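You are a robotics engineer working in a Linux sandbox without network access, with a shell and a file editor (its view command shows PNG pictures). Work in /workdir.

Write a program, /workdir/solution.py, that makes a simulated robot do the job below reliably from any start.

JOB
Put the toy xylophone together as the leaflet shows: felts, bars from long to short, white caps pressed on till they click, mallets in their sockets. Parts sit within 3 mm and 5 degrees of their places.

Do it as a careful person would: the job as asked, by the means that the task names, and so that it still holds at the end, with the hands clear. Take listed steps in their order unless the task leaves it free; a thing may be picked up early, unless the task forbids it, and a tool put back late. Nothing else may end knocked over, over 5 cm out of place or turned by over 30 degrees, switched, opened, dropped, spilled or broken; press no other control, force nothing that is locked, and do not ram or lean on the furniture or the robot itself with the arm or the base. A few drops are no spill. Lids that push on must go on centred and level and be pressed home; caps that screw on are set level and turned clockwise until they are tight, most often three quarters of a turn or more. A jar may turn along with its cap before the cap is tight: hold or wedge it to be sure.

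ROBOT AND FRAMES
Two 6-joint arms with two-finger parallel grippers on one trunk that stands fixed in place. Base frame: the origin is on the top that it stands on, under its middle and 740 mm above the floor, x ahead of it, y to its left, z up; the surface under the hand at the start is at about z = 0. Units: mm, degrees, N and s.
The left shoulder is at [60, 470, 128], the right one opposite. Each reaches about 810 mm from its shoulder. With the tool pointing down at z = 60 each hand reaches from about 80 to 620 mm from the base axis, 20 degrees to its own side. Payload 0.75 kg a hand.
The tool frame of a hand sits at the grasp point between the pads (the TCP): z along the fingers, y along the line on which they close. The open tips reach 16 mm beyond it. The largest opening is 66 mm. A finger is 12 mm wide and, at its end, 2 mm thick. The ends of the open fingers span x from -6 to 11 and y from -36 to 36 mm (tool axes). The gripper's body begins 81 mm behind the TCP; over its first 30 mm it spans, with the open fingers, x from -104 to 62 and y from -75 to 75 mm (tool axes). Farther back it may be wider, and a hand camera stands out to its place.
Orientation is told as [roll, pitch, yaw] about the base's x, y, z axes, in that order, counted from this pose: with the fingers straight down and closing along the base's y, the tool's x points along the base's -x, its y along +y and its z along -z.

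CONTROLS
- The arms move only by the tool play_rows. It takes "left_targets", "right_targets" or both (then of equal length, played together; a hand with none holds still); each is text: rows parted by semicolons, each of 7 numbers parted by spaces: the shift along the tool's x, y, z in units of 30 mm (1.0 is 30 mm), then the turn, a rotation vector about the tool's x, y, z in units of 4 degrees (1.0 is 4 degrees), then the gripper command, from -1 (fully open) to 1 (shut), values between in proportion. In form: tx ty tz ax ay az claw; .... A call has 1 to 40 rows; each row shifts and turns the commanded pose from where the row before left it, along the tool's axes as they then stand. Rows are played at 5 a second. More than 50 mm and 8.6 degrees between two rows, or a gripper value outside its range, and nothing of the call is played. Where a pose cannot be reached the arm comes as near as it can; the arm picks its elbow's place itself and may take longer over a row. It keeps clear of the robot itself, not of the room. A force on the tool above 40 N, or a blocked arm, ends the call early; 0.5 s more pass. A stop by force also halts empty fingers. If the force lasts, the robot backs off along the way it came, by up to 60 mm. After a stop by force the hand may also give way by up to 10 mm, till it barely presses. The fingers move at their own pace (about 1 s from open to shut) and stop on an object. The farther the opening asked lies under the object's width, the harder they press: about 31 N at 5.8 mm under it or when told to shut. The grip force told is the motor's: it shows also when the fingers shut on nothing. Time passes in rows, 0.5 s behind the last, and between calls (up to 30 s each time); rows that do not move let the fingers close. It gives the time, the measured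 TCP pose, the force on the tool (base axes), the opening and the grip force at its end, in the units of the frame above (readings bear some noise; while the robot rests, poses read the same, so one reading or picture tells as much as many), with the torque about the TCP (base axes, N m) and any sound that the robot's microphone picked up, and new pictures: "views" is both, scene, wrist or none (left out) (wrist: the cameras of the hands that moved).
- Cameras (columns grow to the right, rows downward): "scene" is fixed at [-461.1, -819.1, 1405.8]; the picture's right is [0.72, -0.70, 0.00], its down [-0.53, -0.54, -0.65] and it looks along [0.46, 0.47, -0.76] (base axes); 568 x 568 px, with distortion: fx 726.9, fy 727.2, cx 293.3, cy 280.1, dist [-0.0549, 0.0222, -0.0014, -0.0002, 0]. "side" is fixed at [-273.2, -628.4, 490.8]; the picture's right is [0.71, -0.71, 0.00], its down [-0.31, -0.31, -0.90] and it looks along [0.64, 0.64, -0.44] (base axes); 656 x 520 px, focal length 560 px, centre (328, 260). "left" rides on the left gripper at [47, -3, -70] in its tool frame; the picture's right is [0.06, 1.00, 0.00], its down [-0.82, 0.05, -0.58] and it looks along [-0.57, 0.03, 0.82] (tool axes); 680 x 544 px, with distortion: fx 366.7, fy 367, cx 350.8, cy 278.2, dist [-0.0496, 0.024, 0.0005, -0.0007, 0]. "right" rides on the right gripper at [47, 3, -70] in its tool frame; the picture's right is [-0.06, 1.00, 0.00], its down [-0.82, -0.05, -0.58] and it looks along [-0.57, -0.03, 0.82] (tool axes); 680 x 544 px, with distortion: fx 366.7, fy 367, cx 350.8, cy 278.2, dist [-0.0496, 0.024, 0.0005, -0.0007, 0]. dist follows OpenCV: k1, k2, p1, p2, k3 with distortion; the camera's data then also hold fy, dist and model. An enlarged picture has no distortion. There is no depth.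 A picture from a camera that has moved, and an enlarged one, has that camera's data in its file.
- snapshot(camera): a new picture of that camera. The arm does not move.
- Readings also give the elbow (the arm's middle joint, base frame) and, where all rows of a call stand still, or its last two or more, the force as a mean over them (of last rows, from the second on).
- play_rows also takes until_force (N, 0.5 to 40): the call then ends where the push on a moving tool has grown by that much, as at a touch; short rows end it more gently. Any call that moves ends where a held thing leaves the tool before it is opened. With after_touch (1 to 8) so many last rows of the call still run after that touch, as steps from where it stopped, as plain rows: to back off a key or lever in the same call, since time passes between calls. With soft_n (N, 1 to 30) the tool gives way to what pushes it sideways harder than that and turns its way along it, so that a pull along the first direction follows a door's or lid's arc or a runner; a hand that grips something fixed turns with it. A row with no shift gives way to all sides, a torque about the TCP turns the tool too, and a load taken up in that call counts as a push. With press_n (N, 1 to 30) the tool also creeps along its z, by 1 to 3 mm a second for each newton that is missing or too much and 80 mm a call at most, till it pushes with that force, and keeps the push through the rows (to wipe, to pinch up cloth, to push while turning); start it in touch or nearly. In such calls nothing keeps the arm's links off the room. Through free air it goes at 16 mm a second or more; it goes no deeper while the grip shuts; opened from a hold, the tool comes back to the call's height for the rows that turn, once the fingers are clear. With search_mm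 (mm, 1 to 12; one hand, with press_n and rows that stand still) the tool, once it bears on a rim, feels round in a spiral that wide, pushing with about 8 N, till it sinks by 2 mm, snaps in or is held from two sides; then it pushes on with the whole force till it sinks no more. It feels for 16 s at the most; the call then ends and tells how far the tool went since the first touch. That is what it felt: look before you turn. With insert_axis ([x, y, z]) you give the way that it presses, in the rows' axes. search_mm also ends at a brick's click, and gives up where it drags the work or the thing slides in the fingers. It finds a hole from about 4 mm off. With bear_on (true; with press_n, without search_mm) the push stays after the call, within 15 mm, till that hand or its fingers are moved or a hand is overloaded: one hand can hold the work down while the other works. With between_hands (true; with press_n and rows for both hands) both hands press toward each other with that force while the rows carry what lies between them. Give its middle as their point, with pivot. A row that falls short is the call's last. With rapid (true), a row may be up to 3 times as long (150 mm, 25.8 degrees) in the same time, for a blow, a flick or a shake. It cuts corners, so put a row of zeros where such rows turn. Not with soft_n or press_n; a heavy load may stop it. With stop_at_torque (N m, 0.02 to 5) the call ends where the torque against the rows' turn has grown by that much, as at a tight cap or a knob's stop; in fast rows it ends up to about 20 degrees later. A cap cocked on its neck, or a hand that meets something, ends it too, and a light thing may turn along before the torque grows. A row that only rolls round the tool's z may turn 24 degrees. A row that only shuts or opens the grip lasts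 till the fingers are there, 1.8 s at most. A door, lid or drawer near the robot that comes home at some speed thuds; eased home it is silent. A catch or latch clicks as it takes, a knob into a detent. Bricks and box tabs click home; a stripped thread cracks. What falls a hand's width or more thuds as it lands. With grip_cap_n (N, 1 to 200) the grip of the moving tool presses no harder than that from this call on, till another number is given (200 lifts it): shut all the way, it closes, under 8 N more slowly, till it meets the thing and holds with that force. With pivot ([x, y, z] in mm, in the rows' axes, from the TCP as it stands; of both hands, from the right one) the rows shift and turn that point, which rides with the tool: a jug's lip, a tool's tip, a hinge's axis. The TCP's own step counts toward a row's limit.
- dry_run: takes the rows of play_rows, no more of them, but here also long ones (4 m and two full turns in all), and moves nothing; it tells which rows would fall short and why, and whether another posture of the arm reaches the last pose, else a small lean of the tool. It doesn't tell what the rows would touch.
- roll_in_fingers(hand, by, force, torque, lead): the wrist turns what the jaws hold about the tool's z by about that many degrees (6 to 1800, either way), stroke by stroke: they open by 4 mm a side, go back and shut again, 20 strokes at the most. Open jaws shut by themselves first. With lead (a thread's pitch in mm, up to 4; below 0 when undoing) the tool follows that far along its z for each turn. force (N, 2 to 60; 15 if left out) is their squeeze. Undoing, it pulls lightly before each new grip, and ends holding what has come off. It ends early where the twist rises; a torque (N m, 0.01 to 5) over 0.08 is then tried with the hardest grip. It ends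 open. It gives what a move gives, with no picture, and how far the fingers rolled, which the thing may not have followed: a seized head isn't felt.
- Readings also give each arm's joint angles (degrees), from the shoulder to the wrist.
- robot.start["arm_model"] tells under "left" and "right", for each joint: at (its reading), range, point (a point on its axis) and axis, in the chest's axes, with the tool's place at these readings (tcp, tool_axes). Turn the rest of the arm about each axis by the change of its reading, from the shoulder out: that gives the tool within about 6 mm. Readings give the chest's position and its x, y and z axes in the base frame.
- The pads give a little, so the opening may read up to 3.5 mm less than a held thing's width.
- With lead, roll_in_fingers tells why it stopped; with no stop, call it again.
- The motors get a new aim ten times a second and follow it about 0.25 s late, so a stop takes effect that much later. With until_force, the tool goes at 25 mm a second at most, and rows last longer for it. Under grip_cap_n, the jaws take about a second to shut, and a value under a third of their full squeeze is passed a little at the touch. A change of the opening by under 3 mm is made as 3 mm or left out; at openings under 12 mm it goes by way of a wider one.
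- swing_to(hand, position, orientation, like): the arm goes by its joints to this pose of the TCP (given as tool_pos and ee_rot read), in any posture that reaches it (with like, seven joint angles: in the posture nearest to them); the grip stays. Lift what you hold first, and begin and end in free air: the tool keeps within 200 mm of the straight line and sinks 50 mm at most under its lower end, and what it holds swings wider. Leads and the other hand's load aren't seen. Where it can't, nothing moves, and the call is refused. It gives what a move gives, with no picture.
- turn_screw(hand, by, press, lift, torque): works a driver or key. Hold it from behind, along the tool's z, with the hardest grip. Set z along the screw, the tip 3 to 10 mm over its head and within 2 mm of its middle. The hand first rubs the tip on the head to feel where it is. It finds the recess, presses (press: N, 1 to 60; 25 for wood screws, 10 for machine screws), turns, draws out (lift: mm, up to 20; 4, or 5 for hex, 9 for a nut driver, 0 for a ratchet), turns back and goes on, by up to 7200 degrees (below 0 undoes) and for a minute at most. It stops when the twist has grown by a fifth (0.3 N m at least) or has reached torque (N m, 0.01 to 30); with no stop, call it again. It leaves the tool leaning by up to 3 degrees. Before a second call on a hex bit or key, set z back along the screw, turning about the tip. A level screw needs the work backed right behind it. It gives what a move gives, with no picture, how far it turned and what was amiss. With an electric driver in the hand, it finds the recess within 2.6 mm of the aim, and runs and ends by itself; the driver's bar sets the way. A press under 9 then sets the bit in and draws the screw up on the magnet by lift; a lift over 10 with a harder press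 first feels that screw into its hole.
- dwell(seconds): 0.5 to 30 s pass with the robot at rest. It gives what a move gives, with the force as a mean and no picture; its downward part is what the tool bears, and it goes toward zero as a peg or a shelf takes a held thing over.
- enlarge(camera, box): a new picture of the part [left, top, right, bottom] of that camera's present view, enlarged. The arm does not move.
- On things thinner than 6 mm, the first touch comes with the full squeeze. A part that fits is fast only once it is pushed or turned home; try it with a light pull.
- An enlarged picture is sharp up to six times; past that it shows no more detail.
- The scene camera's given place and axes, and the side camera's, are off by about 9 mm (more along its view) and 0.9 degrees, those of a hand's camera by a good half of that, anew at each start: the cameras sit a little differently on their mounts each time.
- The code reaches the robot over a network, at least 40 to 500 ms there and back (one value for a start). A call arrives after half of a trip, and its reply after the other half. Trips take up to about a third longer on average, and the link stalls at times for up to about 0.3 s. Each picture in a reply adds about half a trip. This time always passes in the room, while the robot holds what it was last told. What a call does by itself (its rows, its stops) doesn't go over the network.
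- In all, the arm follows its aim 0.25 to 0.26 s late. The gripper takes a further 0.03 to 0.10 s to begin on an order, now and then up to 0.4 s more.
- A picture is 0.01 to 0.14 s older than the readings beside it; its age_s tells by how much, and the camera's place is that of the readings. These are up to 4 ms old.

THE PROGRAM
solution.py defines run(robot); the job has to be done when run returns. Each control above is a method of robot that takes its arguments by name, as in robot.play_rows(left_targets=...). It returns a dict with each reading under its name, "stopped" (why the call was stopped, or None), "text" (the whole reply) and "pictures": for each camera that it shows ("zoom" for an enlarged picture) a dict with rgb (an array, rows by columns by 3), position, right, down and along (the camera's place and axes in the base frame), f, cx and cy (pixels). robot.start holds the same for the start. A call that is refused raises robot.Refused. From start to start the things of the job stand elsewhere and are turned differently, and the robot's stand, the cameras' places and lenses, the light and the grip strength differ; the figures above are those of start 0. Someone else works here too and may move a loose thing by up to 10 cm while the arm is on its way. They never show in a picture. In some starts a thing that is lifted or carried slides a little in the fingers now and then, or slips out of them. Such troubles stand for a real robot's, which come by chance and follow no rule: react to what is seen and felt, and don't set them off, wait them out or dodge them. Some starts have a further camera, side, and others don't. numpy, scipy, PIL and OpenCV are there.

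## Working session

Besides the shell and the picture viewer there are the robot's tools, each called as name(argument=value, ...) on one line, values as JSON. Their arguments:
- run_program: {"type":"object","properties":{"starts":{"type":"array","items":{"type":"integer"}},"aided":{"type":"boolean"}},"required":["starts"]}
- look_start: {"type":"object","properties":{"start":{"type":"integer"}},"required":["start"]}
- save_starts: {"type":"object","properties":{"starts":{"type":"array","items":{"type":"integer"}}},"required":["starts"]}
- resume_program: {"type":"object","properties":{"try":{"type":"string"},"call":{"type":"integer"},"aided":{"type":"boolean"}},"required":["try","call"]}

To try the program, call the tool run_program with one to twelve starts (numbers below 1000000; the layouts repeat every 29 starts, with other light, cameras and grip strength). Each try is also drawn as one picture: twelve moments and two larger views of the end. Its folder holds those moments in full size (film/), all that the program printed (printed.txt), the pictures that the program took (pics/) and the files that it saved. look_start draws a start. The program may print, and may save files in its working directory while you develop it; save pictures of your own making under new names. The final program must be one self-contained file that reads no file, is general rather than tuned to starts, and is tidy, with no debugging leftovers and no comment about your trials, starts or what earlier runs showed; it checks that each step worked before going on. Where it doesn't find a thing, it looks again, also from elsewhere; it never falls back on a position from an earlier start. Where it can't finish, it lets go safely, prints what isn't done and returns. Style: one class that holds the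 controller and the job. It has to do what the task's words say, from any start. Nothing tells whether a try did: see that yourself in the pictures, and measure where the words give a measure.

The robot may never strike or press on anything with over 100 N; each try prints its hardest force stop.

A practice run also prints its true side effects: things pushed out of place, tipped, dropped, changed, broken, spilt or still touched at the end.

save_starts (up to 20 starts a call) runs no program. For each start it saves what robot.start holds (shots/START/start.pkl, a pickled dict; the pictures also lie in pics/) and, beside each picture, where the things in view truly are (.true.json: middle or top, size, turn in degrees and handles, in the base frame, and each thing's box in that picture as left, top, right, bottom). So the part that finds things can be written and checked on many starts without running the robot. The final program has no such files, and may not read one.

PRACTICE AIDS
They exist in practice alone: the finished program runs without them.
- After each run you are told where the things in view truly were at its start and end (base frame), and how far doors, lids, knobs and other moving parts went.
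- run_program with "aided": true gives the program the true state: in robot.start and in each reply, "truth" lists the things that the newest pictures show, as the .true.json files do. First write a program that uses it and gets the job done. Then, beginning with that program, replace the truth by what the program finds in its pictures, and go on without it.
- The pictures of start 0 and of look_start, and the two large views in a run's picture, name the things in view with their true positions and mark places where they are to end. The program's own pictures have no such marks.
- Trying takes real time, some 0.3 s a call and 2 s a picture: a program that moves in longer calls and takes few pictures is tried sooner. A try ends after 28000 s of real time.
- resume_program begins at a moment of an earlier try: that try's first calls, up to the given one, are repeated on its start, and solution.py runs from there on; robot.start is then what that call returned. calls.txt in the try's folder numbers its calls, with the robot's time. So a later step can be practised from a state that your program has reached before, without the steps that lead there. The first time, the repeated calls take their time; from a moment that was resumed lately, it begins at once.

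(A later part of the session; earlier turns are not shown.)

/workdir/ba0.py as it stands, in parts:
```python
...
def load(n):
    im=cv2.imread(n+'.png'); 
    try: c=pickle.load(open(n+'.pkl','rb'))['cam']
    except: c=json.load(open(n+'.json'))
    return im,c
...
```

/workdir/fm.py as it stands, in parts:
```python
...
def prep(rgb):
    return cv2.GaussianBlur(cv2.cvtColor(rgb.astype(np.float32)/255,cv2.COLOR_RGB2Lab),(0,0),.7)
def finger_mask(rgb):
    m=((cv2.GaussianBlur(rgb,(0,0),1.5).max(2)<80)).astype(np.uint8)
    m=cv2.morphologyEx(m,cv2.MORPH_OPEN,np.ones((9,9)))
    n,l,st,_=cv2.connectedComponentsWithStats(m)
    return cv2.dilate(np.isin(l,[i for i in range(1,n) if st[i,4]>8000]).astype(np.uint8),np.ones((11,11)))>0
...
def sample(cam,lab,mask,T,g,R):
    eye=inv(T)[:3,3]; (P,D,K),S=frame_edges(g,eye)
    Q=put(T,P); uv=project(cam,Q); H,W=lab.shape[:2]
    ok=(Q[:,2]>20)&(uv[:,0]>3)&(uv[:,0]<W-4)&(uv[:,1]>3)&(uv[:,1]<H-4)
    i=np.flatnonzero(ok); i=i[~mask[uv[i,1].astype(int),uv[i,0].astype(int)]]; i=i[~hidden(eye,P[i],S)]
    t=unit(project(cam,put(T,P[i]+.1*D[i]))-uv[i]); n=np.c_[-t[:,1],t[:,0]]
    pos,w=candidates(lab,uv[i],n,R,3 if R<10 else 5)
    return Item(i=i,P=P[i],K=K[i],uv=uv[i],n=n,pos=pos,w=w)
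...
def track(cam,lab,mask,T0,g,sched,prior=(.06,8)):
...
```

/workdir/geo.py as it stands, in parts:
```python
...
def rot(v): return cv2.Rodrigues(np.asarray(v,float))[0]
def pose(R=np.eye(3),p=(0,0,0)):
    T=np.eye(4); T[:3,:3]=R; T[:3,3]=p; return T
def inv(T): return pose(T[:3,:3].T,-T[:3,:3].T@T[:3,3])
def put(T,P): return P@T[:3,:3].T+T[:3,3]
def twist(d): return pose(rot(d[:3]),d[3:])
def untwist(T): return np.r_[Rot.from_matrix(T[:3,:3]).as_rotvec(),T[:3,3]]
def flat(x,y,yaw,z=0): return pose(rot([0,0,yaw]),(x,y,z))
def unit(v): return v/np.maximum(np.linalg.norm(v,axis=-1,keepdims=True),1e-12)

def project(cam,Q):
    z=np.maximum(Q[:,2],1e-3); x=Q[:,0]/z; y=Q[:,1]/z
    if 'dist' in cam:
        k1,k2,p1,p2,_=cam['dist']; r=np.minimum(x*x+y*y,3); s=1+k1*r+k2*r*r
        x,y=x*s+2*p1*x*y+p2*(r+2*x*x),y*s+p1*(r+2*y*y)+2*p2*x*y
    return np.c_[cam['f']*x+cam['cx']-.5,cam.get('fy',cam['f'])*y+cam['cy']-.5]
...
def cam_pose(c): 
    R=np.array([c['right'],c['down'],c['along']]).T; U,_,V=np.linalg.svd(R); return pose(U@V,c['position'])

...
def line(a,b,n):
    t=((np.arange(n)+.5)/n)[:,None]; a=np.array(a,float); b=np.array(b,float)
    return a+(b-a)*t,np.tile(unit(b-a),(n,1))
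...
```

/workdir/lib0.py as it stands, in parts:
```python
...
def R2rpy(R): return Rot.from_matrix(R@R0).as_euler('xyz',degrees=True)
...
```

run_program(starts=[0,1,2], aided=true)

```text
start 0: the program ran to its end; ended at 235 s after 173 calls; force stops 9, the hardest at 100 N; side effects: none; picture: runs/006_start0/film.png
truly, at the start (base frame, mm): xylophone frame middle [334.0, 22.0, 28.0], turned -83.0 degrees; felt strip middle [456.0, -10.0, 13.0], turned -90.0 degrees; felt strip middle [504.0, -10.0, 13.0], turned -90.0 degrees; red xylophone bar middle [301.0, -369.0, 5.0], turned 51.0 degrees; orange xylophone bar middle [313.0, 328.0, 5.0], turned 82.0 degrees; yellow xylophone bar middle [409.0, -302.0, 5.0], turned -87.0 degrees; green xylophone bar middle [163.0, 35.0, 5.0], turned 62.0 degrees; teal xylophone bar middle [434.0, 335.0, 5.0], turned -77.0 degrees; blue xylophone bar middle [93.0, -251.0, 5.0], turned -92.0 degrees; purple xylophone bar middle [86.0, 216.0, 5.0], turned 12.0 degrees; pink xylophone bar middle [162.0, -167.0, 5.0], turned 98.0 degrees; wooden mallet middle [500.0, -326.0, 15.0], turned -175.0 degrees; wooden mallet middle [544.0, -322.0, 15.0], turned 5.0 degrees; pin cap middle [563.0, 234.0, 7.0], turned -103.0 degrees; pin cap middle [256.0, 295.0, 7.0], turned -41.0 degrees; pin cap middle [193.0, 179.0, 7.0], turned 136.0 degrees
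truly, at the end (base frame, mm): xylophone frame middle [411.0, 92.0, 28.0], turned -70.0 degrees; felt strip middle [513.0, 12.0, 13.0], turned -81.0 degrees; felt strip middle [546.0, 7.0, 13.0], turned -88.0 degrees; red xylophone bar middle [301.0, -369.0, 5.0], turned 51.0 degrees; orange xylophone bar middle [320.0, 327.0, 5.0], turned 82.0 degrees; yellow xylophone bar middle [409.0, -302.0, 5.0], turned -87.0 degrees; green xylophone bar middle [163.0, 35.0, 5.0], turned 62.0 degrees; teal xylophone bar middle [434.0, 335.0, 5.0], turned -77.0 degrees; blue xylophone bar middle [93.0, -251.0, 5.0], turned -92.0 degrees; purple xylophone bar middle [86.0, 216.0, 5.0], turned 12.0 degrees; pink xylophone bar middle [162.0, -167.0, 5.0], turned 98.0 degrees; wooden mallet middle [500.0, -326.0, 15.0], turned -175.0 degrees; wooden mallet middle [544.0, -322.0, 15.0], turned 5.0 degrees; pin cap middle [563.0, 234.0, 7.0], turned -103.0 degrees; pin cap middle [256.0, 295.0, 7.0], turned -41.0 degrees; pin cap middle [193.0, 179.0, 7.0], turned 136.0 degrees

start 1: the program ran to its end; ended at 240 s after 173 calls; force stops 0; side effects: none; picture: runs/006_start1/film.png
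truly, at the start (base frame, mm): xylophone frame middle [343.0, 26.0, 28.0], turned -94.0 degrees; felt strip middle [459.0, 27.0, 13.0], turned -89.0 degrees; felt strip middle [507.0, 27.0, 13.0], turned -89.0 degrees; red xylophone bar middle [631.0, -299.0, 5.0], turned -47.0 degrees; orange xylophone bar middle [589.0, 480.0, 5.0], turned -117.0 degrees; yellow xylophone bar middle [159.0, -27.0, 5.0], turned -98.0 degrees; green xylophone bar middle [224.0, 313.0, 5.0], turned 160.0 degrees; teal xylophone bar middle [314.0, 483.0, 5.0], turned -39.0 degrees; blue xylophone bar middle [106.0, -258.0, 5.0], turned -119.0 degrees; purple xylophone bar middle [165.0, 112.0, 5.0], turned -172.0 degrees; pink xylophone bar middle [300.0, -326.0, 5.0], turned 86.0 degrees; wooden mallet middle [468.0, -241.0, 15.0], turned 180.0 degrees; wooden mallet middle [512.0, -241.0, 15.0], turned 0.0 degrees; pin cap middle [400.0, 480.0, 7.0], turned -128.0 degrees; pin cap middle [446.0, 202.0, 7.0], turned 172.0 degrees; pin cap middle [223.0, 187.0, 7.0], turned -65.0 degrees
truly, at the end (base frame, mm): xylophone frame middle [343.0, 26.0, 28.0], turned -94.0 degrees; felt strip middle [459.0, 27.0, 13.0], turned -89.0 degrees; felt strip middle [507.0, 27.0, 13.0], turned -89.0 degrees; red xylophone bar middle [631.0, -299.0, 5.0], turned -47.0 degrees; orange xylophone bar middle [589.0, 480.0, 5.0], turned -117.0 degrees; yellow xylophone bar middle [159.0, -27.0, 5.0], turned -98.0 degrees; green xylophone bar middle [224.0, 313.0, 5.0], turned 160.0 degrees; teal xylophone bar middle [314.0, 483.0, 5.0], turned -39.0 degrees; blue xylophone bar middle [106.0, -258.0, 5.0], turned -119.0 degrees; purple xylophone bar middle [165.0, 112.0, 5.0], turned -172.0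 degrees; pink xylophone bar middle [300.0, -326.0, 5.0], turned 86.0 degrees; wooden mallet middle [468.0, -241.0, 15.0], turned 180.0 degrees; wooden mallet middle [512.0, -241.0, 15.0], turned 0.0 degrees; pin cap middle [400.0, 480.0, 7.0], turned -128.0 degrees; pin cap middle [446.0, 202.0, 7.0], turned 172.0 degrees; pin cap middle [223.0, 187.0, 7.0], turned -65.0 degrees

start 2: the program ran to its end; ended at 252 s after 173 calls; force stops 0; side effects: none; picture: runs/006_start2/film.png
truly, at the start (base frame, mm): xylophone frame middle [278.0, -22.0, 28.0], turned -88.0 degrees; felt strip middle [394.0, 26.0, 13.0], turned -85.0 degrees; felt strip middle [442.0, 31.0, 13.0], turned -85.0 degrees; red xylophone bar middle [276.0, -334.0, 5.0], turned -121.0 degrees; orange xylophone bar middle [285.0, 269.0, 5.0], turned 104.0 degrees; yellow xylophone bar middle [360.0, -353.0, 5.0], turned -88.0 degrees; green xylophone bar middle [49.0, 194.0, 5.0], turned -150.0 degrees; teal xylophone bar middle [382.0, 296.0, 5.0], turned -81.0 degrees; blue xylophone bar middle [109.0, 51.0, 5.0], turned -115.0 degrees; purple xylophone bar middle [100.0, 331.0, 5.0], turned 41.0 degrees; pink xylophone bar middle [130.0, -193.0, 5.0], turned 54.0 degrees; wooden mallet middle [412.0, -250.0, 15.0], turned 178.0 degrees; wooden mallet middle [457.0, -252.0, 15.0], turned -2.0 degrees; pin cap middle [303.0, 441.0, 7.0], turned 59.0 degrees; pin cap middle [222.0, 296.0, 7.0], turned 66.0 degrees; pin cap middle [200.0, 236.0, 7.0], turned -71.0 degrees
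truly, at the end (base frame, mm): xylophone frame middle [278.0, -22.0, 28.0], turned -88.0 degrees; felt strip middle [394.0, 26.0, 13.0], turned -85.0 degrees; felt strip middle [442.0, 31.0, 13.0], turned -85.0 degrees; red xylophone bar middle [276.0, -334.0, 5.0], turned -121.0 degrees; orange xylophone bar middle [285.0, 269.0, 5.0], turned 104.0 degrees; yellow xylophone bar middle [360.0, -353.0, 5.0], turned -88.0 degrees; green xylophone bar middle [49.0, 194.0, 5.0], turned -150.0 degrees; teal xylophone bar middle [382.0, 296.0, 5.0], turned -81.0 degrees; blue xylophone bar middle [109.0, 51.0, 5.0], turned -115.0 degrees; purple xylophone bar middle [100.0, 331.0, 5.0], turned 41.0 degrees; pink xylophone bar middle [130.0, -193.0, 5.0], turned 54.0 degrees; wooden mallet middle [412.0, -250.0, 15.0], turned 178.0 degrees; wooden mallet middle [457.0, -252.0, 15.0], turned -2.0 degrees; pin cap middle [303.0, 441.0, 7.0], turned 59.0 degrees; pin cap middle [222.0, 296.0, 7.0], turned 66.0 degrees; pin cap middle [200.0, 236.0, 7.0], turned -71.0 degrees
```

```bash
cd /workdir; ls -d runs/*; du -sh runs; df -h . | tail -1
```

```text
runs/003_start0
runs/004_start0
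runs/005_start0
runs/006_start0
runs/006_start1
runs/006_start2
302M	runs
/dev/vda        252G  1.9G   80G   3% /
```

```bash
cd /workdir; python3 -c "
import pickle,numpy as np
from lib0 import *
for s in (0,1,2):
  L=pickle.load(open(f'runs/006_start{s}/log.pkl','rb')); n=0
  for i,(tag,r,c) in enumerate(L):
    for h in('left','right'):
        e=np.array(r[h+'_tool_pos'])-c[h][0]
        if (np.linalg.norm(e)>14 or r['stopped']) and n<5:
            n+=1; print(s,i,h,c[h][0].round(),R2rpy(c[h][1]).round(),e.round(),r[h+'_ee_rot'],r[h+'_joint angles'],L[i-1][1][h+'_joint angles'],r['stopped'], [l for l in r['text'].split('\n') if not l.startswith(('left_','right_','chest','t:'))], [k for k in r if not k.startswith(('left_','right_'))])
"
```

```text
0 3 left [312. 148. 157.] [-20.   8.  85.] [  6. -15.  -1.] [-13.7, 10.8, 119.9] [58.9, 6.6, 0.0, 97.4, -14.8, 65.7, -175.1] [50.1, 22.1, 0.0, 68.2, 10.2, 85.5, -48.7] None ['left hand out of reach, approached as far as the arm can: row 19 (row 19: joint 6 at its end (1 is at the shoulder); short by 2.0 mm and 3.0 degrees)', "left joints allow a turn about the tool's z of: [0.0, -350.0]"] ['stopped', 'text', 't', 'left hand out of reach, approached as far as the arm can', "left joints allow a turn about the tool's z of", 'chest position', 'chest axes', 'truth']
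0 4 left [274.  12. 113.] [-29.   9.  61.] [ 44. 114.  44.] [-14.7, 11.8, 118.0] [59.7, 6.8, 0.0, 97.1, -15.8, 64.6, -175.4] [58.9, 6.6, 0.0, 97.4, -14.8, 65.7, -175.1] None ['left hand out of reach, approached as far as the arm can: row 1 (row 1: joint 6 at its end (1 is at the shoulder); short by 24.0 mm and 4.0 degrees)', "left joints allow a turn about the tool's z of: [0.0, -350.0]"] ['stopped', 'text', 't', 'left hand out of reach, approached as far as the arm can', "left joints allow a turn about the tool's z of", 'chest position', 'chest axes', 'truth']
0 5 left [225. 119. 250.] [ -8. -13. -19.] [ 93.   5. -91.] [-14.8, 12.0, 117.8] [59.9, 6.8, 0.0, 96.8, -15.8, 64.6, -175.4] [59.7, 6.8, 0.0, 97.1, -15.8, 64.6, -175.4] None ['left hand out of reach, approached as far as the arm can: row 1 (row 1: joint 6 at its end (1 is at the shoulder); short by 15.0 mm and 7.0 degrees)', "left joints allow a turn about the tool's z of: [0.0, -350.0]"] ['stopped', 'text', 't', 'left hand out of reach, approached as far as the arm can', "left joints allow a turn about the tool's z of", 'chest position', 'chest axes', 'truth']
0 6 left [232. 137. 152.] [ -5. -27. -10.] [ 98. -54. -83.] [-8.9, -1.3, 127.0] [58.8, 28.4, 0.0, 80.8, -9.1, 73.3, -171.5] [59.9, 6.8, 0.0, 96.8, -15.8, 64.6, -175.4] None ["left joints allow a turn about the tool's z of: [0.0, -340.0]"] ['stopped', 'text', 't', "left joints allow a turn about the tool's z of", 'chest position', 'chest axes', 'truth']
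0 7 left [340. 164. 166.] [-26. -17. -47.] [-100.  -33. -128.] [-44.8, 2.7, 92.1] [83.4, 15.5, 0.0, 122.2, -59.6, 54.2, -141.4] [58.8, 28.4, 0.0, 80.8, -9.1, 73.3, -171.5] None ["left joints allow a turn about the tool's z of: [30.0, -310.0]"] ['stopped', 'text', 't', "left joints allow a turn about the tool's z of", 'chest position', 'chest axes', 'truth']
1 41 left [361.  56. 141.] [ 6. 23. 76.] [-44.  -3.   7.] [33.7, 17.2, 159.3] [49.9, 9.2, 0.0, 101.9, 32.7, 42.3, -175.4] [70.8, 6.4, 0.0, 102.9, -22.4, 44.4, -20.2] None ['left hand out of reach, approached as far as the arm can: row 13 (row 13: joint 6 at its end (1 is at the shoulder); short by 4.0 mm and 6.0 degrees)', "left joints allow a turn about the tool's z of: [0.0, -350.0]"] ['stopped', 'text', 't', 'left hand out of reach, approached as far as the arm can', "left joints allow a turn about the tool's z of", 'chest position', 'chest axes', 'truth']
1 42 left [373.  54. 201.] [-29.   4. -41.] [-57.  -1. -53.] [33.3, 17.5, 159.0] [50.0, 9.2, 0.0, 101.8, 32.2, 42.3, -175.3] [49.9, 9.2, 0.0, 101.9, 32.7, 42.3, -175.4] None ['left hand out of reach, approached as far as the arm can: row 1 (row 1: joint 6 at its end (1 is at the shoulder); short by 4.0 mm and 7.0 degrees)', "left joints allow a turn about the tool's z of: [0.0, -350.0]"] ['stopped', 'text', 't', 'left hand out of reach, approached as far as the arm can', "left joints allow a turn about the tool's z of", 'chest position', 'chest axes', 'truth']
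1 43 left [369.  54. 223.] [-29.   4. -41.] [-45.  12. -73.] [32.5, 16.5, 159.3] [48.0, 8.6, 0.0, 101.8, 31.6, 44.5, -175.5] [50.0, 9.2, 0.0, 101.8, 32.2, 42.3, -175.3] None ["left joints allow a turn about the tool's z of: [0.0, -350.0]"] ['stopped', 'text', 't', "left joints allow a turn about the tool's z of", 'chest position', 'chest axes', 'truth']
1 44 left [250. 400. 250.] [0. 0. 0.] [ 185. -418.   40.] [48.5, -0.9, 169.8] [40.2, 46.4, 0.0, 17.7, 40.9, 87.6, -140.8] [48.0, 8.6, 0.0, 101.8, 31.6, 44.5, -175.5] None ['left hand out of reach, approached as far as the arm can: row 7 (row 7: the arm is stretched; short by 8.0 mm and 1.0 degrees)', "left joints allow a turn about the tool's z of: [30.0, -310.0]"] ['stopped', 'text', 't', 'left hand out of reach, approached as far as the arm can', "left joints allow a turn about the tool's z of", 'chest position', 'chest axes', 'truth']
1 45 left [250. 400. 250.] [0. 0. 0.] [ 185. -418.   40.] [48.5, -0.8, 169.7] [40.1, 46.6, 0.0, 17.3, 40.9, 87.8, -140.7] [40.2, 46.4, 0.0, 17.7, 40.9, 87.6, -140.8] None ["right joints allow a turn about the tool's z of: [120.0, -220.0]"] ['stopped', 'text', 't', "right joints allow a turn about the tool's z of", 'chest position', 'chest axes', 'truth']
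2 14 left [190. 311. 233.] [-21. -30. -44.] [  12. -105.   32.] [-11.0, -17.5, -50.4] [55.4, -23.1, 0.0, 108.3, 9.7, 76.7, 2.6] [63.5, -7.0, 0.0, 85.3, 4.5, 89.2, 11.6] stopped in row 4 (left hand): the arm was blocked (upper arm on something outside); the commanded pose is now the measured one ["left joints allow a turn about the tool's z of: [170.0, -170.0]", 'the left upper arm leant on something, up to 50 N', 'hardest press of base, trunk or arm so far: 43 N', 'stops so far: 1', 'stopped in row 4 (left hand): the arm was blocked (upper arm on something outside); the commanded pose is now the measured one'] ['stopped', 'text', 't', "left joints allow a turn about the tool's z of", 'the left upper arm leant on something, up to 50 N', 'chest position', 'chest axes', 'hardest press of base, trunk or arm so far', 'stops so far', 'stopped in row 4 (left hand)', 'truth']
2 14 right [ 250. -400.  250.] [0. 0. 0.] [-0. -2.  0.] [0.7, -0.1, 0.0] [19.1, -29.9, 0.0, 113.7, 0.7, 95.9, 19.1] [19.1, -29.9, 0.0, 113.7, 0.7, 95.9, 19.2] stopped in row 4 (left hand): the arm was blocked (upper arm on something outside); the commanded pose is now the measured one ["left joints allow a turn about the tool's z of: [170.0, -170.0]", 'the left upper arm leant on something, up to 50 N', 'hardest press of base, trunk or arm so far: 43 N', 'stops so far: 1', 'stopped in row 4 (left hand): the arm was blocked (upper arm on something outside); the commanded pose is now the measured one'] ['stopped', 'text', 't', "left joints allow a turn about the tool's z of", 'the left upper arm leant on something, up to 50 N', 'chest position', 'chest axes', 'hardest press of base, trunk or arm so far', 'stops so far', 'stopped in row 4 (left hand)', 'truth']
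2 15 left [200. 322. 226.] [-21. -30. -44.] [  13. -106.   37.] [-11.0, -17.7, -50.4] [51.7, -23.6, 0.0, 109.2, 10.9, 76.7, -1.3] [55.4, -23.1, 0.0, 108.3, 9.7, 76.7, 2.6] None ["left joints allow a turn about the tool's z of: [170.0, -170.0]", 'the left upper arm leant on something, up to 5 N', 'hardest press of base, trunk or arm so far: 43 N', 'stops so far: 1'] ['stopped', 'text', 't', "left joints allow a turn about the tool's z of", 'the left upper arm leant on something, up to 5 N', 'chest position', 'chest axes', 'hardest press of base, trunk or arm so far', 'stops so far', 'truth']
2 16 left [355. 141. 281.] [-25.  14. -32.] [-30. -77. -19.] [-14.4, 12.9, -34.9] [49.8, 41.4, 0.0, 21.4, 21.0, 124.2, 27.4] [51.7, -23.6, 0.0, 109.2, 10.9, 76.7, -1.3] None ['left hand out of reach, approached as far as the arm can: row 6 (row 6: joint 5 at its end (1 is at the shoulder); short by 25.0 mm and 5.0 degrees)', "left joints allow a turn about the tool's z of: [200.0, -140.0]", 'the left upper arm leant on something, up to 5 N', 'hardest press of base, trunk or arm so far: 43 N', 'stops so far: 1'] ['stopped', 'text', 't', 'left hand out of reach, approached as far as the arm can', "left joints allow a turn about the tool's z of", 'the left upper arm leant on something, up to 5 N', 'chest position', 'chest axes', 'hardest press of base, trunk or arm so far', 'stops so far', 'truth']
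2 17 left [169. 168. 157.] [-19. -28. -22.] [-11. -34. -34.] [-5.9, -29.8, -34.6] [83.9, -11.4, 0.0, 128.7, -27.7, 41.3, 65.2] [49.8, 41.4, 0.0, 21.4, 21.0, 124.2, 27.4] None ["left joints allow a turn about the tool's z of: [240.0, -110.0]", 'hardest press of base, trunk or arm so far: 43 N', 'stops so far: 1'] ['stopped', 'text', 't', "left joints allow a turn about the tool's z of", 'chest position', 'chest axes', 'hardest press of base, trunk or arm so far', 'stops so far', 'truth']
```

```bash
cd /workdir
python3 -c "
import pickle,cv2,numpy as np
from geo import *
xs=np.arange(900,-300,-3.); ys=np.arange(900,-800,-3.)
X,Y=np.meshgrid(xs,ys,indexing='ij'); P=np.c_[X.ravel(),Y.ravel(),0*X.ravel()]
ims=[]
for s in (0,2,4,8,9,10,15,16,18,19,24,25):
    c=pickle.load(open(f'shots/{s}/start.pkl','rb'))['pictures']['scene']
    uv=project(c,put(inv(cam_pose(c)),P)).astype(np.float32).reshape(len(xs),len(ys),2)
    im=cv2.remap(c['rgb'][:,:,::-1],uv[...,0],uv[...,1],cv2.INTER_LINEAR)
    for x in range(-200,900,200): cv2.line(im,(0,(900-x)//3),(8,(900-x)//3),(0,0,255)); cv2.putText(im,str(x),(8,(900-x)//3+4),0,.35,(0,0,255))
    for y in range(-600,900,200): cv2.putText(im,str(y),((900-y)//3-10,10),0,.35,(0,0,255))
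    for x in range(-200,900,100):
        for y in range(-700,900,100): cv2.circle(im,((900-y)//3,(900-x)//3),1,(255,255,0),-1)
    cv2.putText(im,str(s),(520,390),0,.8,(0,0,255),2); ims.append(im)
cv2.imwrite('v/m.png',np.vstack([np.hstack(ims[i:i+3]) for i in range(0,12,3)]))
"
```

```text
(no output)
```

View /workdir/v/m.png

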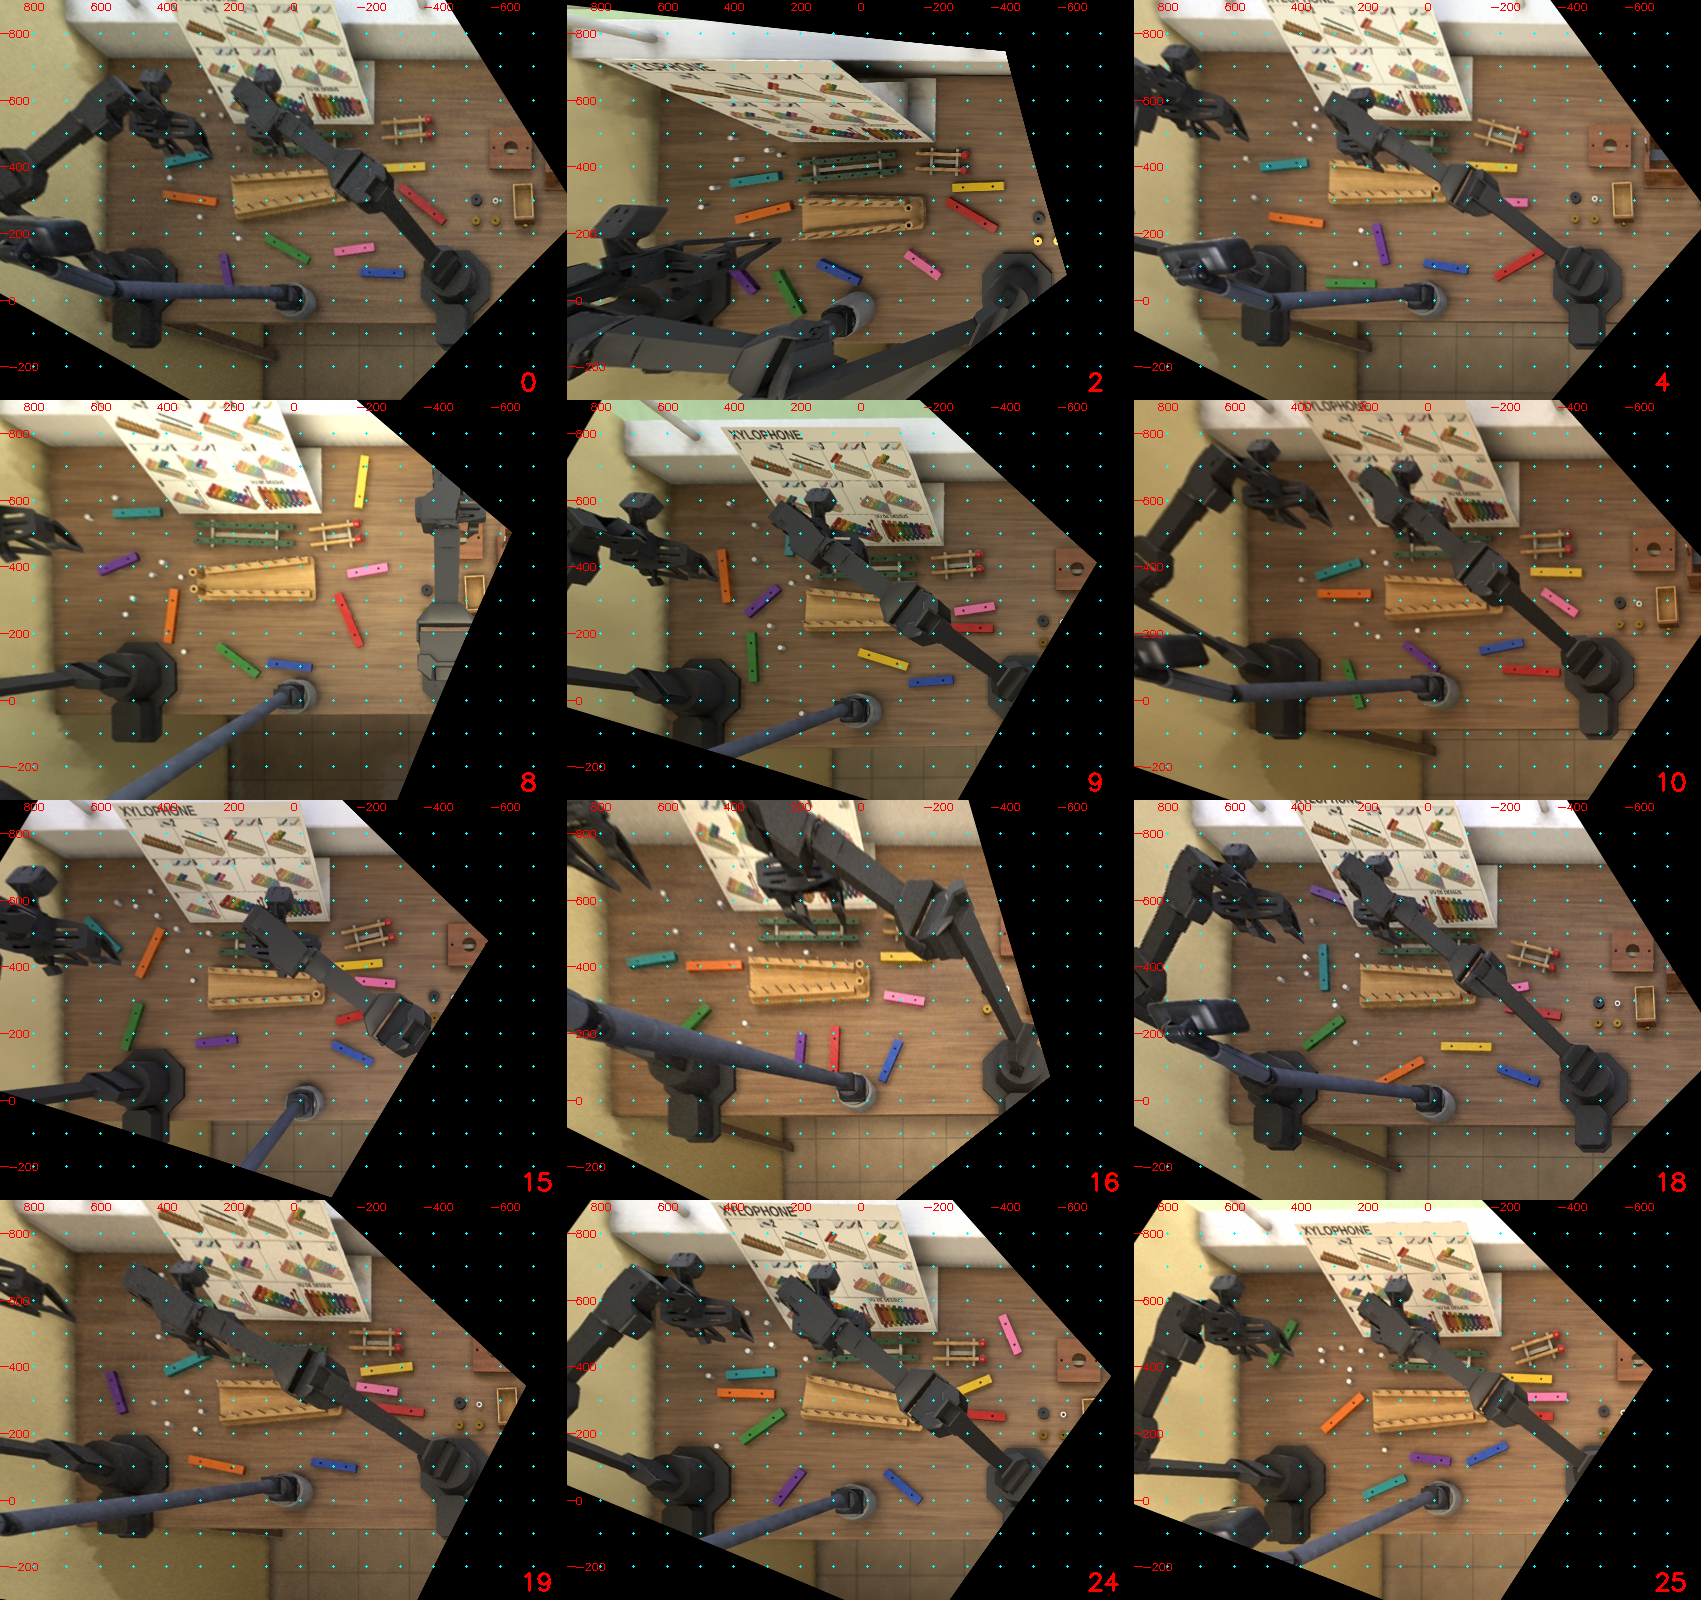

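```bash
cd /workdir
cat > kin.py <<'EOF'
from geo import *
R0=np.diag([-1.,1,-1]); M=np.array([[0,0,1.],[0,1,0],[-1,0,0]])
def rpy2R(a): return Rot.from_euler('xyz',a,degrees=True).as_matrix()@R0
def Rx(a): c,s=np.cos(a),np.sin(a); return np.array([[1,0,0],[0,c,-s],[0,s,c]])
def Ry(a): c,s=np.cos(a),np.sin(a); return np.array([[c,0,s],[0,1,0],[-s,0,c]])
def Rz(a): c,s=np.cos(a),np.sin(a); return np.array([[c,-s,0],[s,c,0],[0,0,1]])
def joints(r,h):
    q=np.radians(np.delete(r[h+'_joint angles'],2)); s=1 if h=='right' else -1
    return q*[s,1,1,s,1,s]
def chain(q,h,L=199.8):
    o=np.array([60,470 if h=='left' else -470,128.]); A=Rz(q[0]); B=A@Ry(q[1]); e=o+B@[60,0,300]; C=B@Ry(q[2]-np.pi/2); w=e+300*C[:,0]
    D=C@Rx(q[3]); E=D@Ry(q[4]); F=E@Rx(q[5])
    return pose(F@M,w+L*F[:,0]),np.array([o,o,e,w,w,w]),np.array([A[:,2],A[:,1],A[:,1],C[:,0],D[:,1],E[:,0]])
def fk(q,h): return chain(q,h)[0]
def ik(T,h,q0):
    q=np.array(q0,float)
    for i in range(6):
        X,o,a=chain(q,h); J=np.r_[a.T,np.cross(a,X[:3,3]-o).T]
        q+=np.linalg.solve(J,np.r_[Rot.from_matrix(T[:3,:3]@X[:3,:3].T).as_rotvec(),T[:3,3]-X[:3,3]])
    return q
def readT(r,h): return pose(rpy2R(r[h+'_ee_rot']),r[h+'_tool_pos'])
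EOF
cat > c1.py <<'EOF'
from kin import *
import pickle
for s in (0,1,2):
  L=pickle.load(open(f'runs/006_start{s}/log.pkl','rb'))
  for h in('left','right'):
    E=np.array([untwist(inv(fk(joints(r,h),h))@readT(r,h)) for t,r,c in L]); E[:,:3]*=57.3
    Eb=np.array([readT(r,h)[:3,3]-fk(joints(r,h),h)[:3,3] for t,r,c in L])
    print(s,h,E.mean(0).round(2),E.std(0).round(2),Eb.mean(0).round(2),L[0][1]['chest position'],L[-1][1]['chest position'])
L=pickle.load(open(f'runs/006_start1/log.pkl','rb')); h='right'; qp=None
for t,r,c in L[46:70]:
    q=ik(readT(r,h),h,joints(r,h)); qc=ik(pose(c[h][1],c[h][0]),h,q)
    if qp is not None: print(np.degrees(qc-qp).round(0),np.degrees(q-qc).round(2))
    qp=qc
EOF
python3 c1.py
cat > c2.py <<'EOF'
from fm import *
from kin import *
import pickle,glob,sys
g=pickle.load(open('g.pkl','rb'))
for k in('u0','u1','pu','su'): g[k]-=1
FR={(0,'right'):(411,92,-70),(1,'left'):(343,26,-94),(1,'right'):(343,26,-94),(2,'left'):(278,-22,-88),(2,'right'):(278,-22,-88)}
def job(key):
    s,h=key; x,y,a=FR[key]; F=flat(x,y,np.radians(a)); out=[]; corr=[]
    for f in sorted(glob.glob(f'runs/006_start{s}/{h}*.pkl')):
        d=pickle.load(open(f,'rb')); rgb=cv2.imread(f[:-3]+'png')[:,:,::-1].copy(); c=d['cam']; lab=prep(rgb); m=finger_mask(rgb); C=cam_pose(c)
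        best=None
        m0=np.median(corr,0) if len(corr)>2 else np.zeros(3)
        for t in range(14):
            dv=m0+(np.random.normal(size=3)*.03 if t else 0)
            T0=inv(pose(rot(dv)@C[:3,:3],C[:3,3]))@F
            T,sm,q,H=track(c,lab,m,T0,g,[(22,[12,8,5]),(8,[3,2]),(4,[1.2,.8])],prior=(.1,15))
            if best is None or q>best[2]: best=(T,sm,q,H)
            if q>.66: break
        T,sm,q,H=best; Ct=F@inv(T)
        if q>.62 and len(sm.i)>150:
            corr.append(Rot.from_matrix(Ct[:3,:3]@C[:3,:3].T).as_rotvec()); out.append(dict(f=f,T=T,H=H,q=q,C=C,read=d['read'],F=F,n=len(sm.i)))
    print(key,len(out),flush=True)
    return out
if __name__=='__main__':
    from multiprocessing import Pool
    with Pool(2) as p: R=p.map(job,list(FR))
    pickle.dump(dict(zip(FR,R)),open('c2.pkl','wb'))
EOF
time OMP_NUM_THREADS=1 python3 c2.py
```

```text
0 left [ 0.01 -0.08 -0.07 -0.28 -0.1  -0.17] [0.04 0.06 0.05 0.21 0.24 0.16] [-0.31  0.11 -0.04] [0.2, 0.1, 127.9] [0.2, 0.1, 127.9]
0 right [ 0.01 -0.01  0.04  0.23 -0.15 -0.04] [0.04 0.05 0.04 0.34 0.25 0.31] [-0.31 -0.31  0.03] [0.2, 0.1, 127.9] [0.2, 0.1, 127.9]
1 left [-0.   -0.03 -0.01 -0.22  0.32 -0.37] [0.04 0.04 0.1  0.52 0.46 0.29] [-0.3   0.28  0.41] [-0.0, -0.2, 128.1] [-0.0, -0.2, 128.1]
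1 right [ 0.   -0.06  0.    0.24 -0.17  0.  ] [0.04 0.05 0.05 0.3  0.25 0.35] [-0.32 -0.26 -0.05] [-0.0, -0.2, 128.1] [-0.0, -0.2, 128.1]
2 left [-0.03 -0.07 -0.05  0.29  0.2  -0.23] [0.05 0.06 0.04 0.3  0.25 0.2 ] [-0.19  0.41  0.2 ] [0.1, -0.1, 128.0] [0.1, -0.1, 128.0]
2 right [ 0.02 -0.04  0.05  0.07 -0.2   0.05] [0.04 0.03 0.04 0.34 0.38 0.31] [-0.21 -0.38 -0.22] [0.1, -0.1, 128.0] [0.1, -0.1, 128.0]
[-3. -4. -3. -3. 33. 73.] [ 0.17  0.79  0.76 -0.03 -0.54 -0.18]
[ 24.  15. -16. -35. -12. 124.] [ 0.01 -0.05 -0.23 -0.02  0.27 -0.37]
[-24. -14.  10.  38.  14. -75.] [-0.06  0.74  0.24 -0.06 -0.17 -0.02]
[ -41.  -21.   32.   30.  -14. -188.] [-0.39 -0.3   0.94  0.98  0.06 -0.95]
[ 52.  28. -34. -35.  -7. 144.] [ 0.25 -0.68  0.94 -0.12 -0.5   0.27]
[ 1.  1. -2. -0.  1.  1.] [-0.01 -0.81  1.27 -0.04 -0.82  0.06]
[  5. -11.  -4. -14.  21. -56.] [ 0.11  1.05  0.33 -0.31 -0.2   0.44]
[-14.   8. -11.  11.  15. -13.] [-0.06 -0.07 -0.28 -0.12 -0.1  -0.  ]
[ 28.   8.  21. -42. -23.  96.] [ 0.22 -0.51  0.8  -0.25 -0.44  0.18]
[-37. -21.  35.  59. -47. -69.] [-0.41  0.2   0.11  0.61  0.64 -0.84]
[ -8.  -9. -26.  -5.  54. -53.] [-0.62  0.38  1.35  0.46 -0.69 -0.58]
[ 28.  32. -14. -25. -37. 186.] [ 0.09 -0.53  0.45 -0.08  0.03  0.14]
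[ 0. -0. -2.  0.  2.  0.] [-0.14 -0.14  0.55 -0.17 -0.28  0.08]
[ -6. -17.   5.  20.  19. -86.] [ 0.29  1.22 -0.05 -0.15  0.06  0.48]
[-10. -23.  17.   2.  10. -37.] [ 0.11  0.98 -0.79  0.07 -0.14  0.1 ]
[  2.  33. -11.   8. -27.  -4.] [-0.09 -0.27 -0.25 -0.31  0.83  0.17]
[ 32.  10. -41. -45.  44. 134.] [ 0.28 -0.51  0.69 -0.14 -0.17  0.06]
[  -9.  -18.   40.    7.  -24. -124.] [ 0.39  0.93 -0.26 -0.49  0.25  0.07]
[-18.  22. -42.  21.  33.  11.] [ 0.17 -0.17 -0.08 -0.53 -0.01 -0.34]
[-1. -2.  3. -0. -1. -1.] [ 0.25  1.33 -1.05 -0.32  0.35 -0.13]
[ 23.  -1.  27. -33. -40.  45.] [ 0.05 -0.45  0.07 -0.07  0.09 -0.21]
[ -6. -32.  45.  -6. -16.  37.] [ 0.17  0.53 -0.45 -0.11  0.41 -0.21]
[-23.  12. -27.  44.  21. -77.] [ 0.01 -0.73  0.61  0.09 -0.35 -0.26]
(1, 'left') 42
(0, 'right') 33
(2, 'left') 41
(1, 'right') 25multiprocessing.pool.RemoteTraceback: 
"""
Traceback (most recent call last):
  File "/workdir/c2.py", line 16, in job
    T,sm,q,H=track(c,lab,m,T0,g,[(22,[12,8,5]),(8,[3,2]),(4,[1.2,.8])],prior=(.1,15))
             ~~~~~^^^^^^^^^^^^^^^^^^^^^^^^^^^^^^^^^^^^^^^^^^^^^^^^^^^^^^^^^^^^^^^^^^^
  File "/workdir/fm.py", line 65, in track
    s=sample(cam,lab,mask,T,g,R)
  File "/workdir/fm.py", line 56, in sample
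    pos,w=candidates(lab,uv[i],n,R,3 if R<10 else 5)
          ~~~~~~~~~~^^^^^^^^^^^^^^^^^^^^^^^^^^^^^^^^
  File "/workdir/fm.py", line 43, in candidates
    a,b,c=prof(-1),prof(0),prof(1); m=(a+b+c)/3
          ~~~~^^^^
  File "/workdir/fm.py", line 42, in prof
    return cv2.remap(lab,xy[...,0],xy[...,1],cv2.INTER_LINEAR,borderMode=cv2.BORDER_REPLICATE)
           ~~~~~~~~~^^^^^^^^^^^^^^^^^^^^^^^^^^^^^^^^^^^^^^^^^^^^^^^^^^^^^^^^^^^^^^^^^^^^^^^^^^
cv2.error: OpenCV(4.12.0) /io/opencv/modules/imgproc/src/imgwarp.cpp:1703: error: (-215:Assertion failed) !_map1.empty() in function 'remap'

"""

The above exception was the direct cause of the following exception:

Traceback (most recent call last):
  File "/workdir/c2.py", line 26, in <module>
    with Pool(2) as p: R=p.map(job,list(FR))
                         ~~~~~^^^^^^^^^^^^^^
cv2.error: OpenCV(4.12.0) /io/opencv/modules/imgproc/src/imgwarp.cpp:1703: error: (-215:Assertion failed) !_map1.empty() in function 'remap'


real	0m23.094s
user	0m43.633s
sys	0m0.439s
```

```bash
cd /workdir; sed -i 's/B@\[60,0,300\]/B@[59.55,0,300]/' kin.py; python3 - <<'EOF'
s=open('fm.py').read()
s=s.replace("    t=unit(project(cam,put(T,P[i]+.1*D[i]))","    if len(i)<20: return Item(i=i)\n    t=unit(project(cam,put(T,P[i]+.1*D[i]))")
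open('fm.py','w').write(s)
EOF
OMP_NUM_THREADS=1 python3 c2.py
cat > c3.py <<'EOF'
from kin import *
import pickle,sys
from scipy.optimize import least_squares
D=pickle.load(open('c2.pkl','rb'))
def grav(q,h):
    T,o,a=chain(q,h); e,w=o[2],o[3]; z=T[:3,2]; x=T[:3,0]
    ms=[(.8,(o[0]+e*2)/3,2),(.75,(e+w)/2+(w-e)*.1,3),(.12,w+z*35,5),(.7,w+z*90-x*10,6)]
    return np.array([sum(m*9.81*np.cross(c-o[j],[0,0,-1])@a[j] for m,c,k in ms if j<k)/1000 for j in range(6)])
for key,V in D.items():
    h=key[1]
    for v in V:
        v['R']=readT(v['read'],h); v['q']=ik(v['R'],h,joints(v['read'],h)); v['g']=grav(v['q'],h); v['M']=inv(v['R'])@v['C']
    Mn=V[0]['M']
    for v in V: v['q']=ik(v['C']@inv(Mn),h,v['q'])
    def model(x,v,mode):
        dq=x[:6].copy()
        if mode>=1: dq=dq+x[15:21]*v['g']
        if mode>=2: dq=dq+x[21:27]*np.tanh(v['g']/.03)
        return fk(v['q']+dq,h)@Mn@twist(x[6:12])
    def errs(x,mode):
        F=V[0]['F']@flat(x[12],x[13],x[14]); return np.array([untwist(inv(model(x,v,mode))@F@inv(v['T'])) for v in V])
    sg=np.r_[[.05]*6,[.01]*3,[4]*3,.3,.3,.005,[.02]*6,[.02]*6]
    for mode in(0,1,2):
        s=least_squares(lambda x:np.r_[(errs(x,mode)/([.004]*3+[1]*3)).ravel(),x/sg],np.zeros(27),loss='soft_l1',x_scale=sg)
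        e=errs(s.x,mode); x=s.x
        print(key,mode,'res',np.degrees(np.median(abs(e[:,:3]),0)*1.48).round(2),(np.median(abs(e[:,3:]),0)*1.48).round(2),'off',np.degrees(x[:6]).round(2),'cam',np.degrees(x[6:9]).round(2),x[9:12].round(1))
        if mode: print('      flex',np.degrees(x[15:21]).round(2),'lash',np.degrees(x[21:27]).round(2))
        if mode==0: x0=x
    # implied joint errors
    F=V[0]['F']@flat(*x[12:15])
    key_dq=np.array([ik(F@inv(v['T'])@inv(Mn@twist(x[6:12])),h,v['q'])-v['q'] for v in V])
    for v,d in zip(V,key_dq): v['dq']=d
pickle.dump(D,open('c3.pkl','wb'))
EOF
time python3 c3.py; python3 -c "import matplotlib" 
```

```text
(1, 'left') 42
(0, 'right') 32
(2, 'left') 41
(1, 'right') 31
(2, 'right') 19
(0, 'right') 0 res [0.07 0.09 0.08] [0.42 0.61 0.23] off [ 1.23  0.03 -0.07 -1.86 -1.71 -4.38] cam [-0.5  -0.25 -0.26] [-2.2 -7.   0.8]
(0, 'right') 1 res [0.06 0.06 0.08] [0.47 0.57 0.27] off [ 1.26 -0.17  1.31 -1.89 -1.68 -4.36] cam [-0.59 -0.24 -0.25] [-2.2 -7.1  1.1]
      flex [ 0.    0.02 -0.34  0.49  0.29 -0.14] lash [0. 0. 0. 0. 0. 0.]
(0, 'right') 2 res [0.06 0.06 0.06] [0.46 0.58 0.28] off [ 1.26 -0.14  1.18 -1.9  -1.68 -4.36] cam [-0.59 -0.24 -0.25] [-2.2 -7.1  1.1]
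      flex [-0.    0.01 -0.35  0.42  0.23 -0.06] lash [-0.   -0.02  0.18  0.02  0.01 -0.01]
(1, 'left') 0 res [0.06 0.1  0.05] [0.46 0.42 0.17] off [-0.04  0.05 -0.07 -0.25  0.11 -2.65] cam [-0.11 -0.17 -0.24] [ 0.3  6.4 -7.4]
(1, 'left') 1 res [0.05 0.09 0.05] [0.52 0.44 0.23] off [-0.02 -0.07  0.11 -0.25  0.1  -2.65] cam [-0.11 -0.17 -0.24] [ 0.3  6.3 -7.4]
      flex [-0.    0.01 -0.04  0.01  0.11 -0.71] lash [0. 0. 0. 0. 0. 0.]
(1, 'left') 2 res [0.06 0.09 0.06] [0.53 0.44 0.23] off [-0.02 -0.06  0.11 -0.25  0.1  -2.65] cam [-0.11 -0.17 -0.24] [ 0.4  6.3 -7.4]
      flex [ 0.    0.01 -0.04 -0.08  0.03 -0.01] lash [ 0.   -0.01  0.02  0.02  0.02 -0.09]
(1, 'right') 0 res [0.16 0.11 0.1 ] [0.43 0.65 0.24] off [ 1.46 -0.06  0.06 -1.04 -2.65  0.06] cam [0.43 0.54 0.23] [ 5.4  5.  -4.6]
(1, 'right') 1 res [0.16 0.11 0.1 ] [0.59 0.58 0.31] off [ 1.44 -0.31  0.78 -1.05 -2.67  0.09] cam [0.43 0.55 0.24] [ 5.3  4.9 -4.5]
      flex [-0.    0.02 -0.16  0.09  0.05 -0.04] lash [0. 0. 0. 0. 0. 0.]
(1, 'right') 2 res [0.16 0.11 0.1 ] [0.57 0.6  0.3 ] off [ 1.44 -0.27  0.63 -1.05 -2.64  0.09] cam [0.44 0.56 0.24] [ 5.3  4.9 -4.5]
      flex [-0.    0.02 -0.14  0.05  0.15  0.05] lash [-0.   -0.04  0.1   0.01 -0.05 -0.02]
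(2, 'left') 0 res [0.08 0.08 0.07] [0.49 0.5  0.33] off [ 0.03  0.34 -0.26  1.28  1.46  0.81] cam [-0.23  0.06  0.13] [-2.7  2.8  4.1]
(2, 'left') 1 res [0.08 0.07 0.07] [0.46 0.56 0.31] off [ 0.02  0.46 -0.26  1.29  1.46  0.83] cam [-0.23  0.06  0.13] [-2.8  2.8  4.1]
      flex [ 0.   -0.01 -0.01  0.04 -0.08  0.1 ] lash [0. 0. 0. 0. 0. 0.]
(2, 'left') 2 res [0.09 0.08 0.06] [0.43 0.61 0.29] off [ 0.03  0.39 -0.21  1.28  1.46  0.84] cam [-0.23  0.06  0.13] [-2.8  2.8  4.1]
      flex [ 0.   -0.01 -0.02 -0.19  0.04  0.  ] lash [ 0.    0.06 -0.03  0.06 -0.02  0.02]
(2, 'right') 0 res [0.13 0.29 0.07] [1.19 1.27 0.81] off [ 1.47  0.75 -0.51 -4.06  0.12  0.44] cam [-0.11  0.17  0.13] [ 0.4 -2.7  1.3]
(2, 'right') 1 res [0.14 0.2  0.07] [1.26 0.99 0.82] off [ 1.45  0.57 -1.42 -4.03  0.11  0.5 ] cam [-0.14  0.15  0.12] [ 0.3 -2.8  1.4]
      flex [-0.    0.02  0.24  0.3   0.34  0.72] lash [0. 0. 0. 0. 0. 0.]
(2, 'right') 2 res [0.14 0.16 0.11] [1.12 0.95 0.9 ] off [ 1.46  0.54 -1.34 -4.04  0.11  0.53] cam [-0.15  0.18  0.14] [ 0.3 -2.7  1.4]
      flex [-0.    0.02  0.27  0.52  0.28  0.05] lash [-0.    0.09 -0.2  -0.12 -0.01  0.18]
real	0m22.693s
user	0m22.482s
sys	0m0.078s
Traceback (most recent call last):
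  File "<string>", line 1, in <module>
    import matplotlib
ModuleNotFoundError: No module named 'matplotlib'
```

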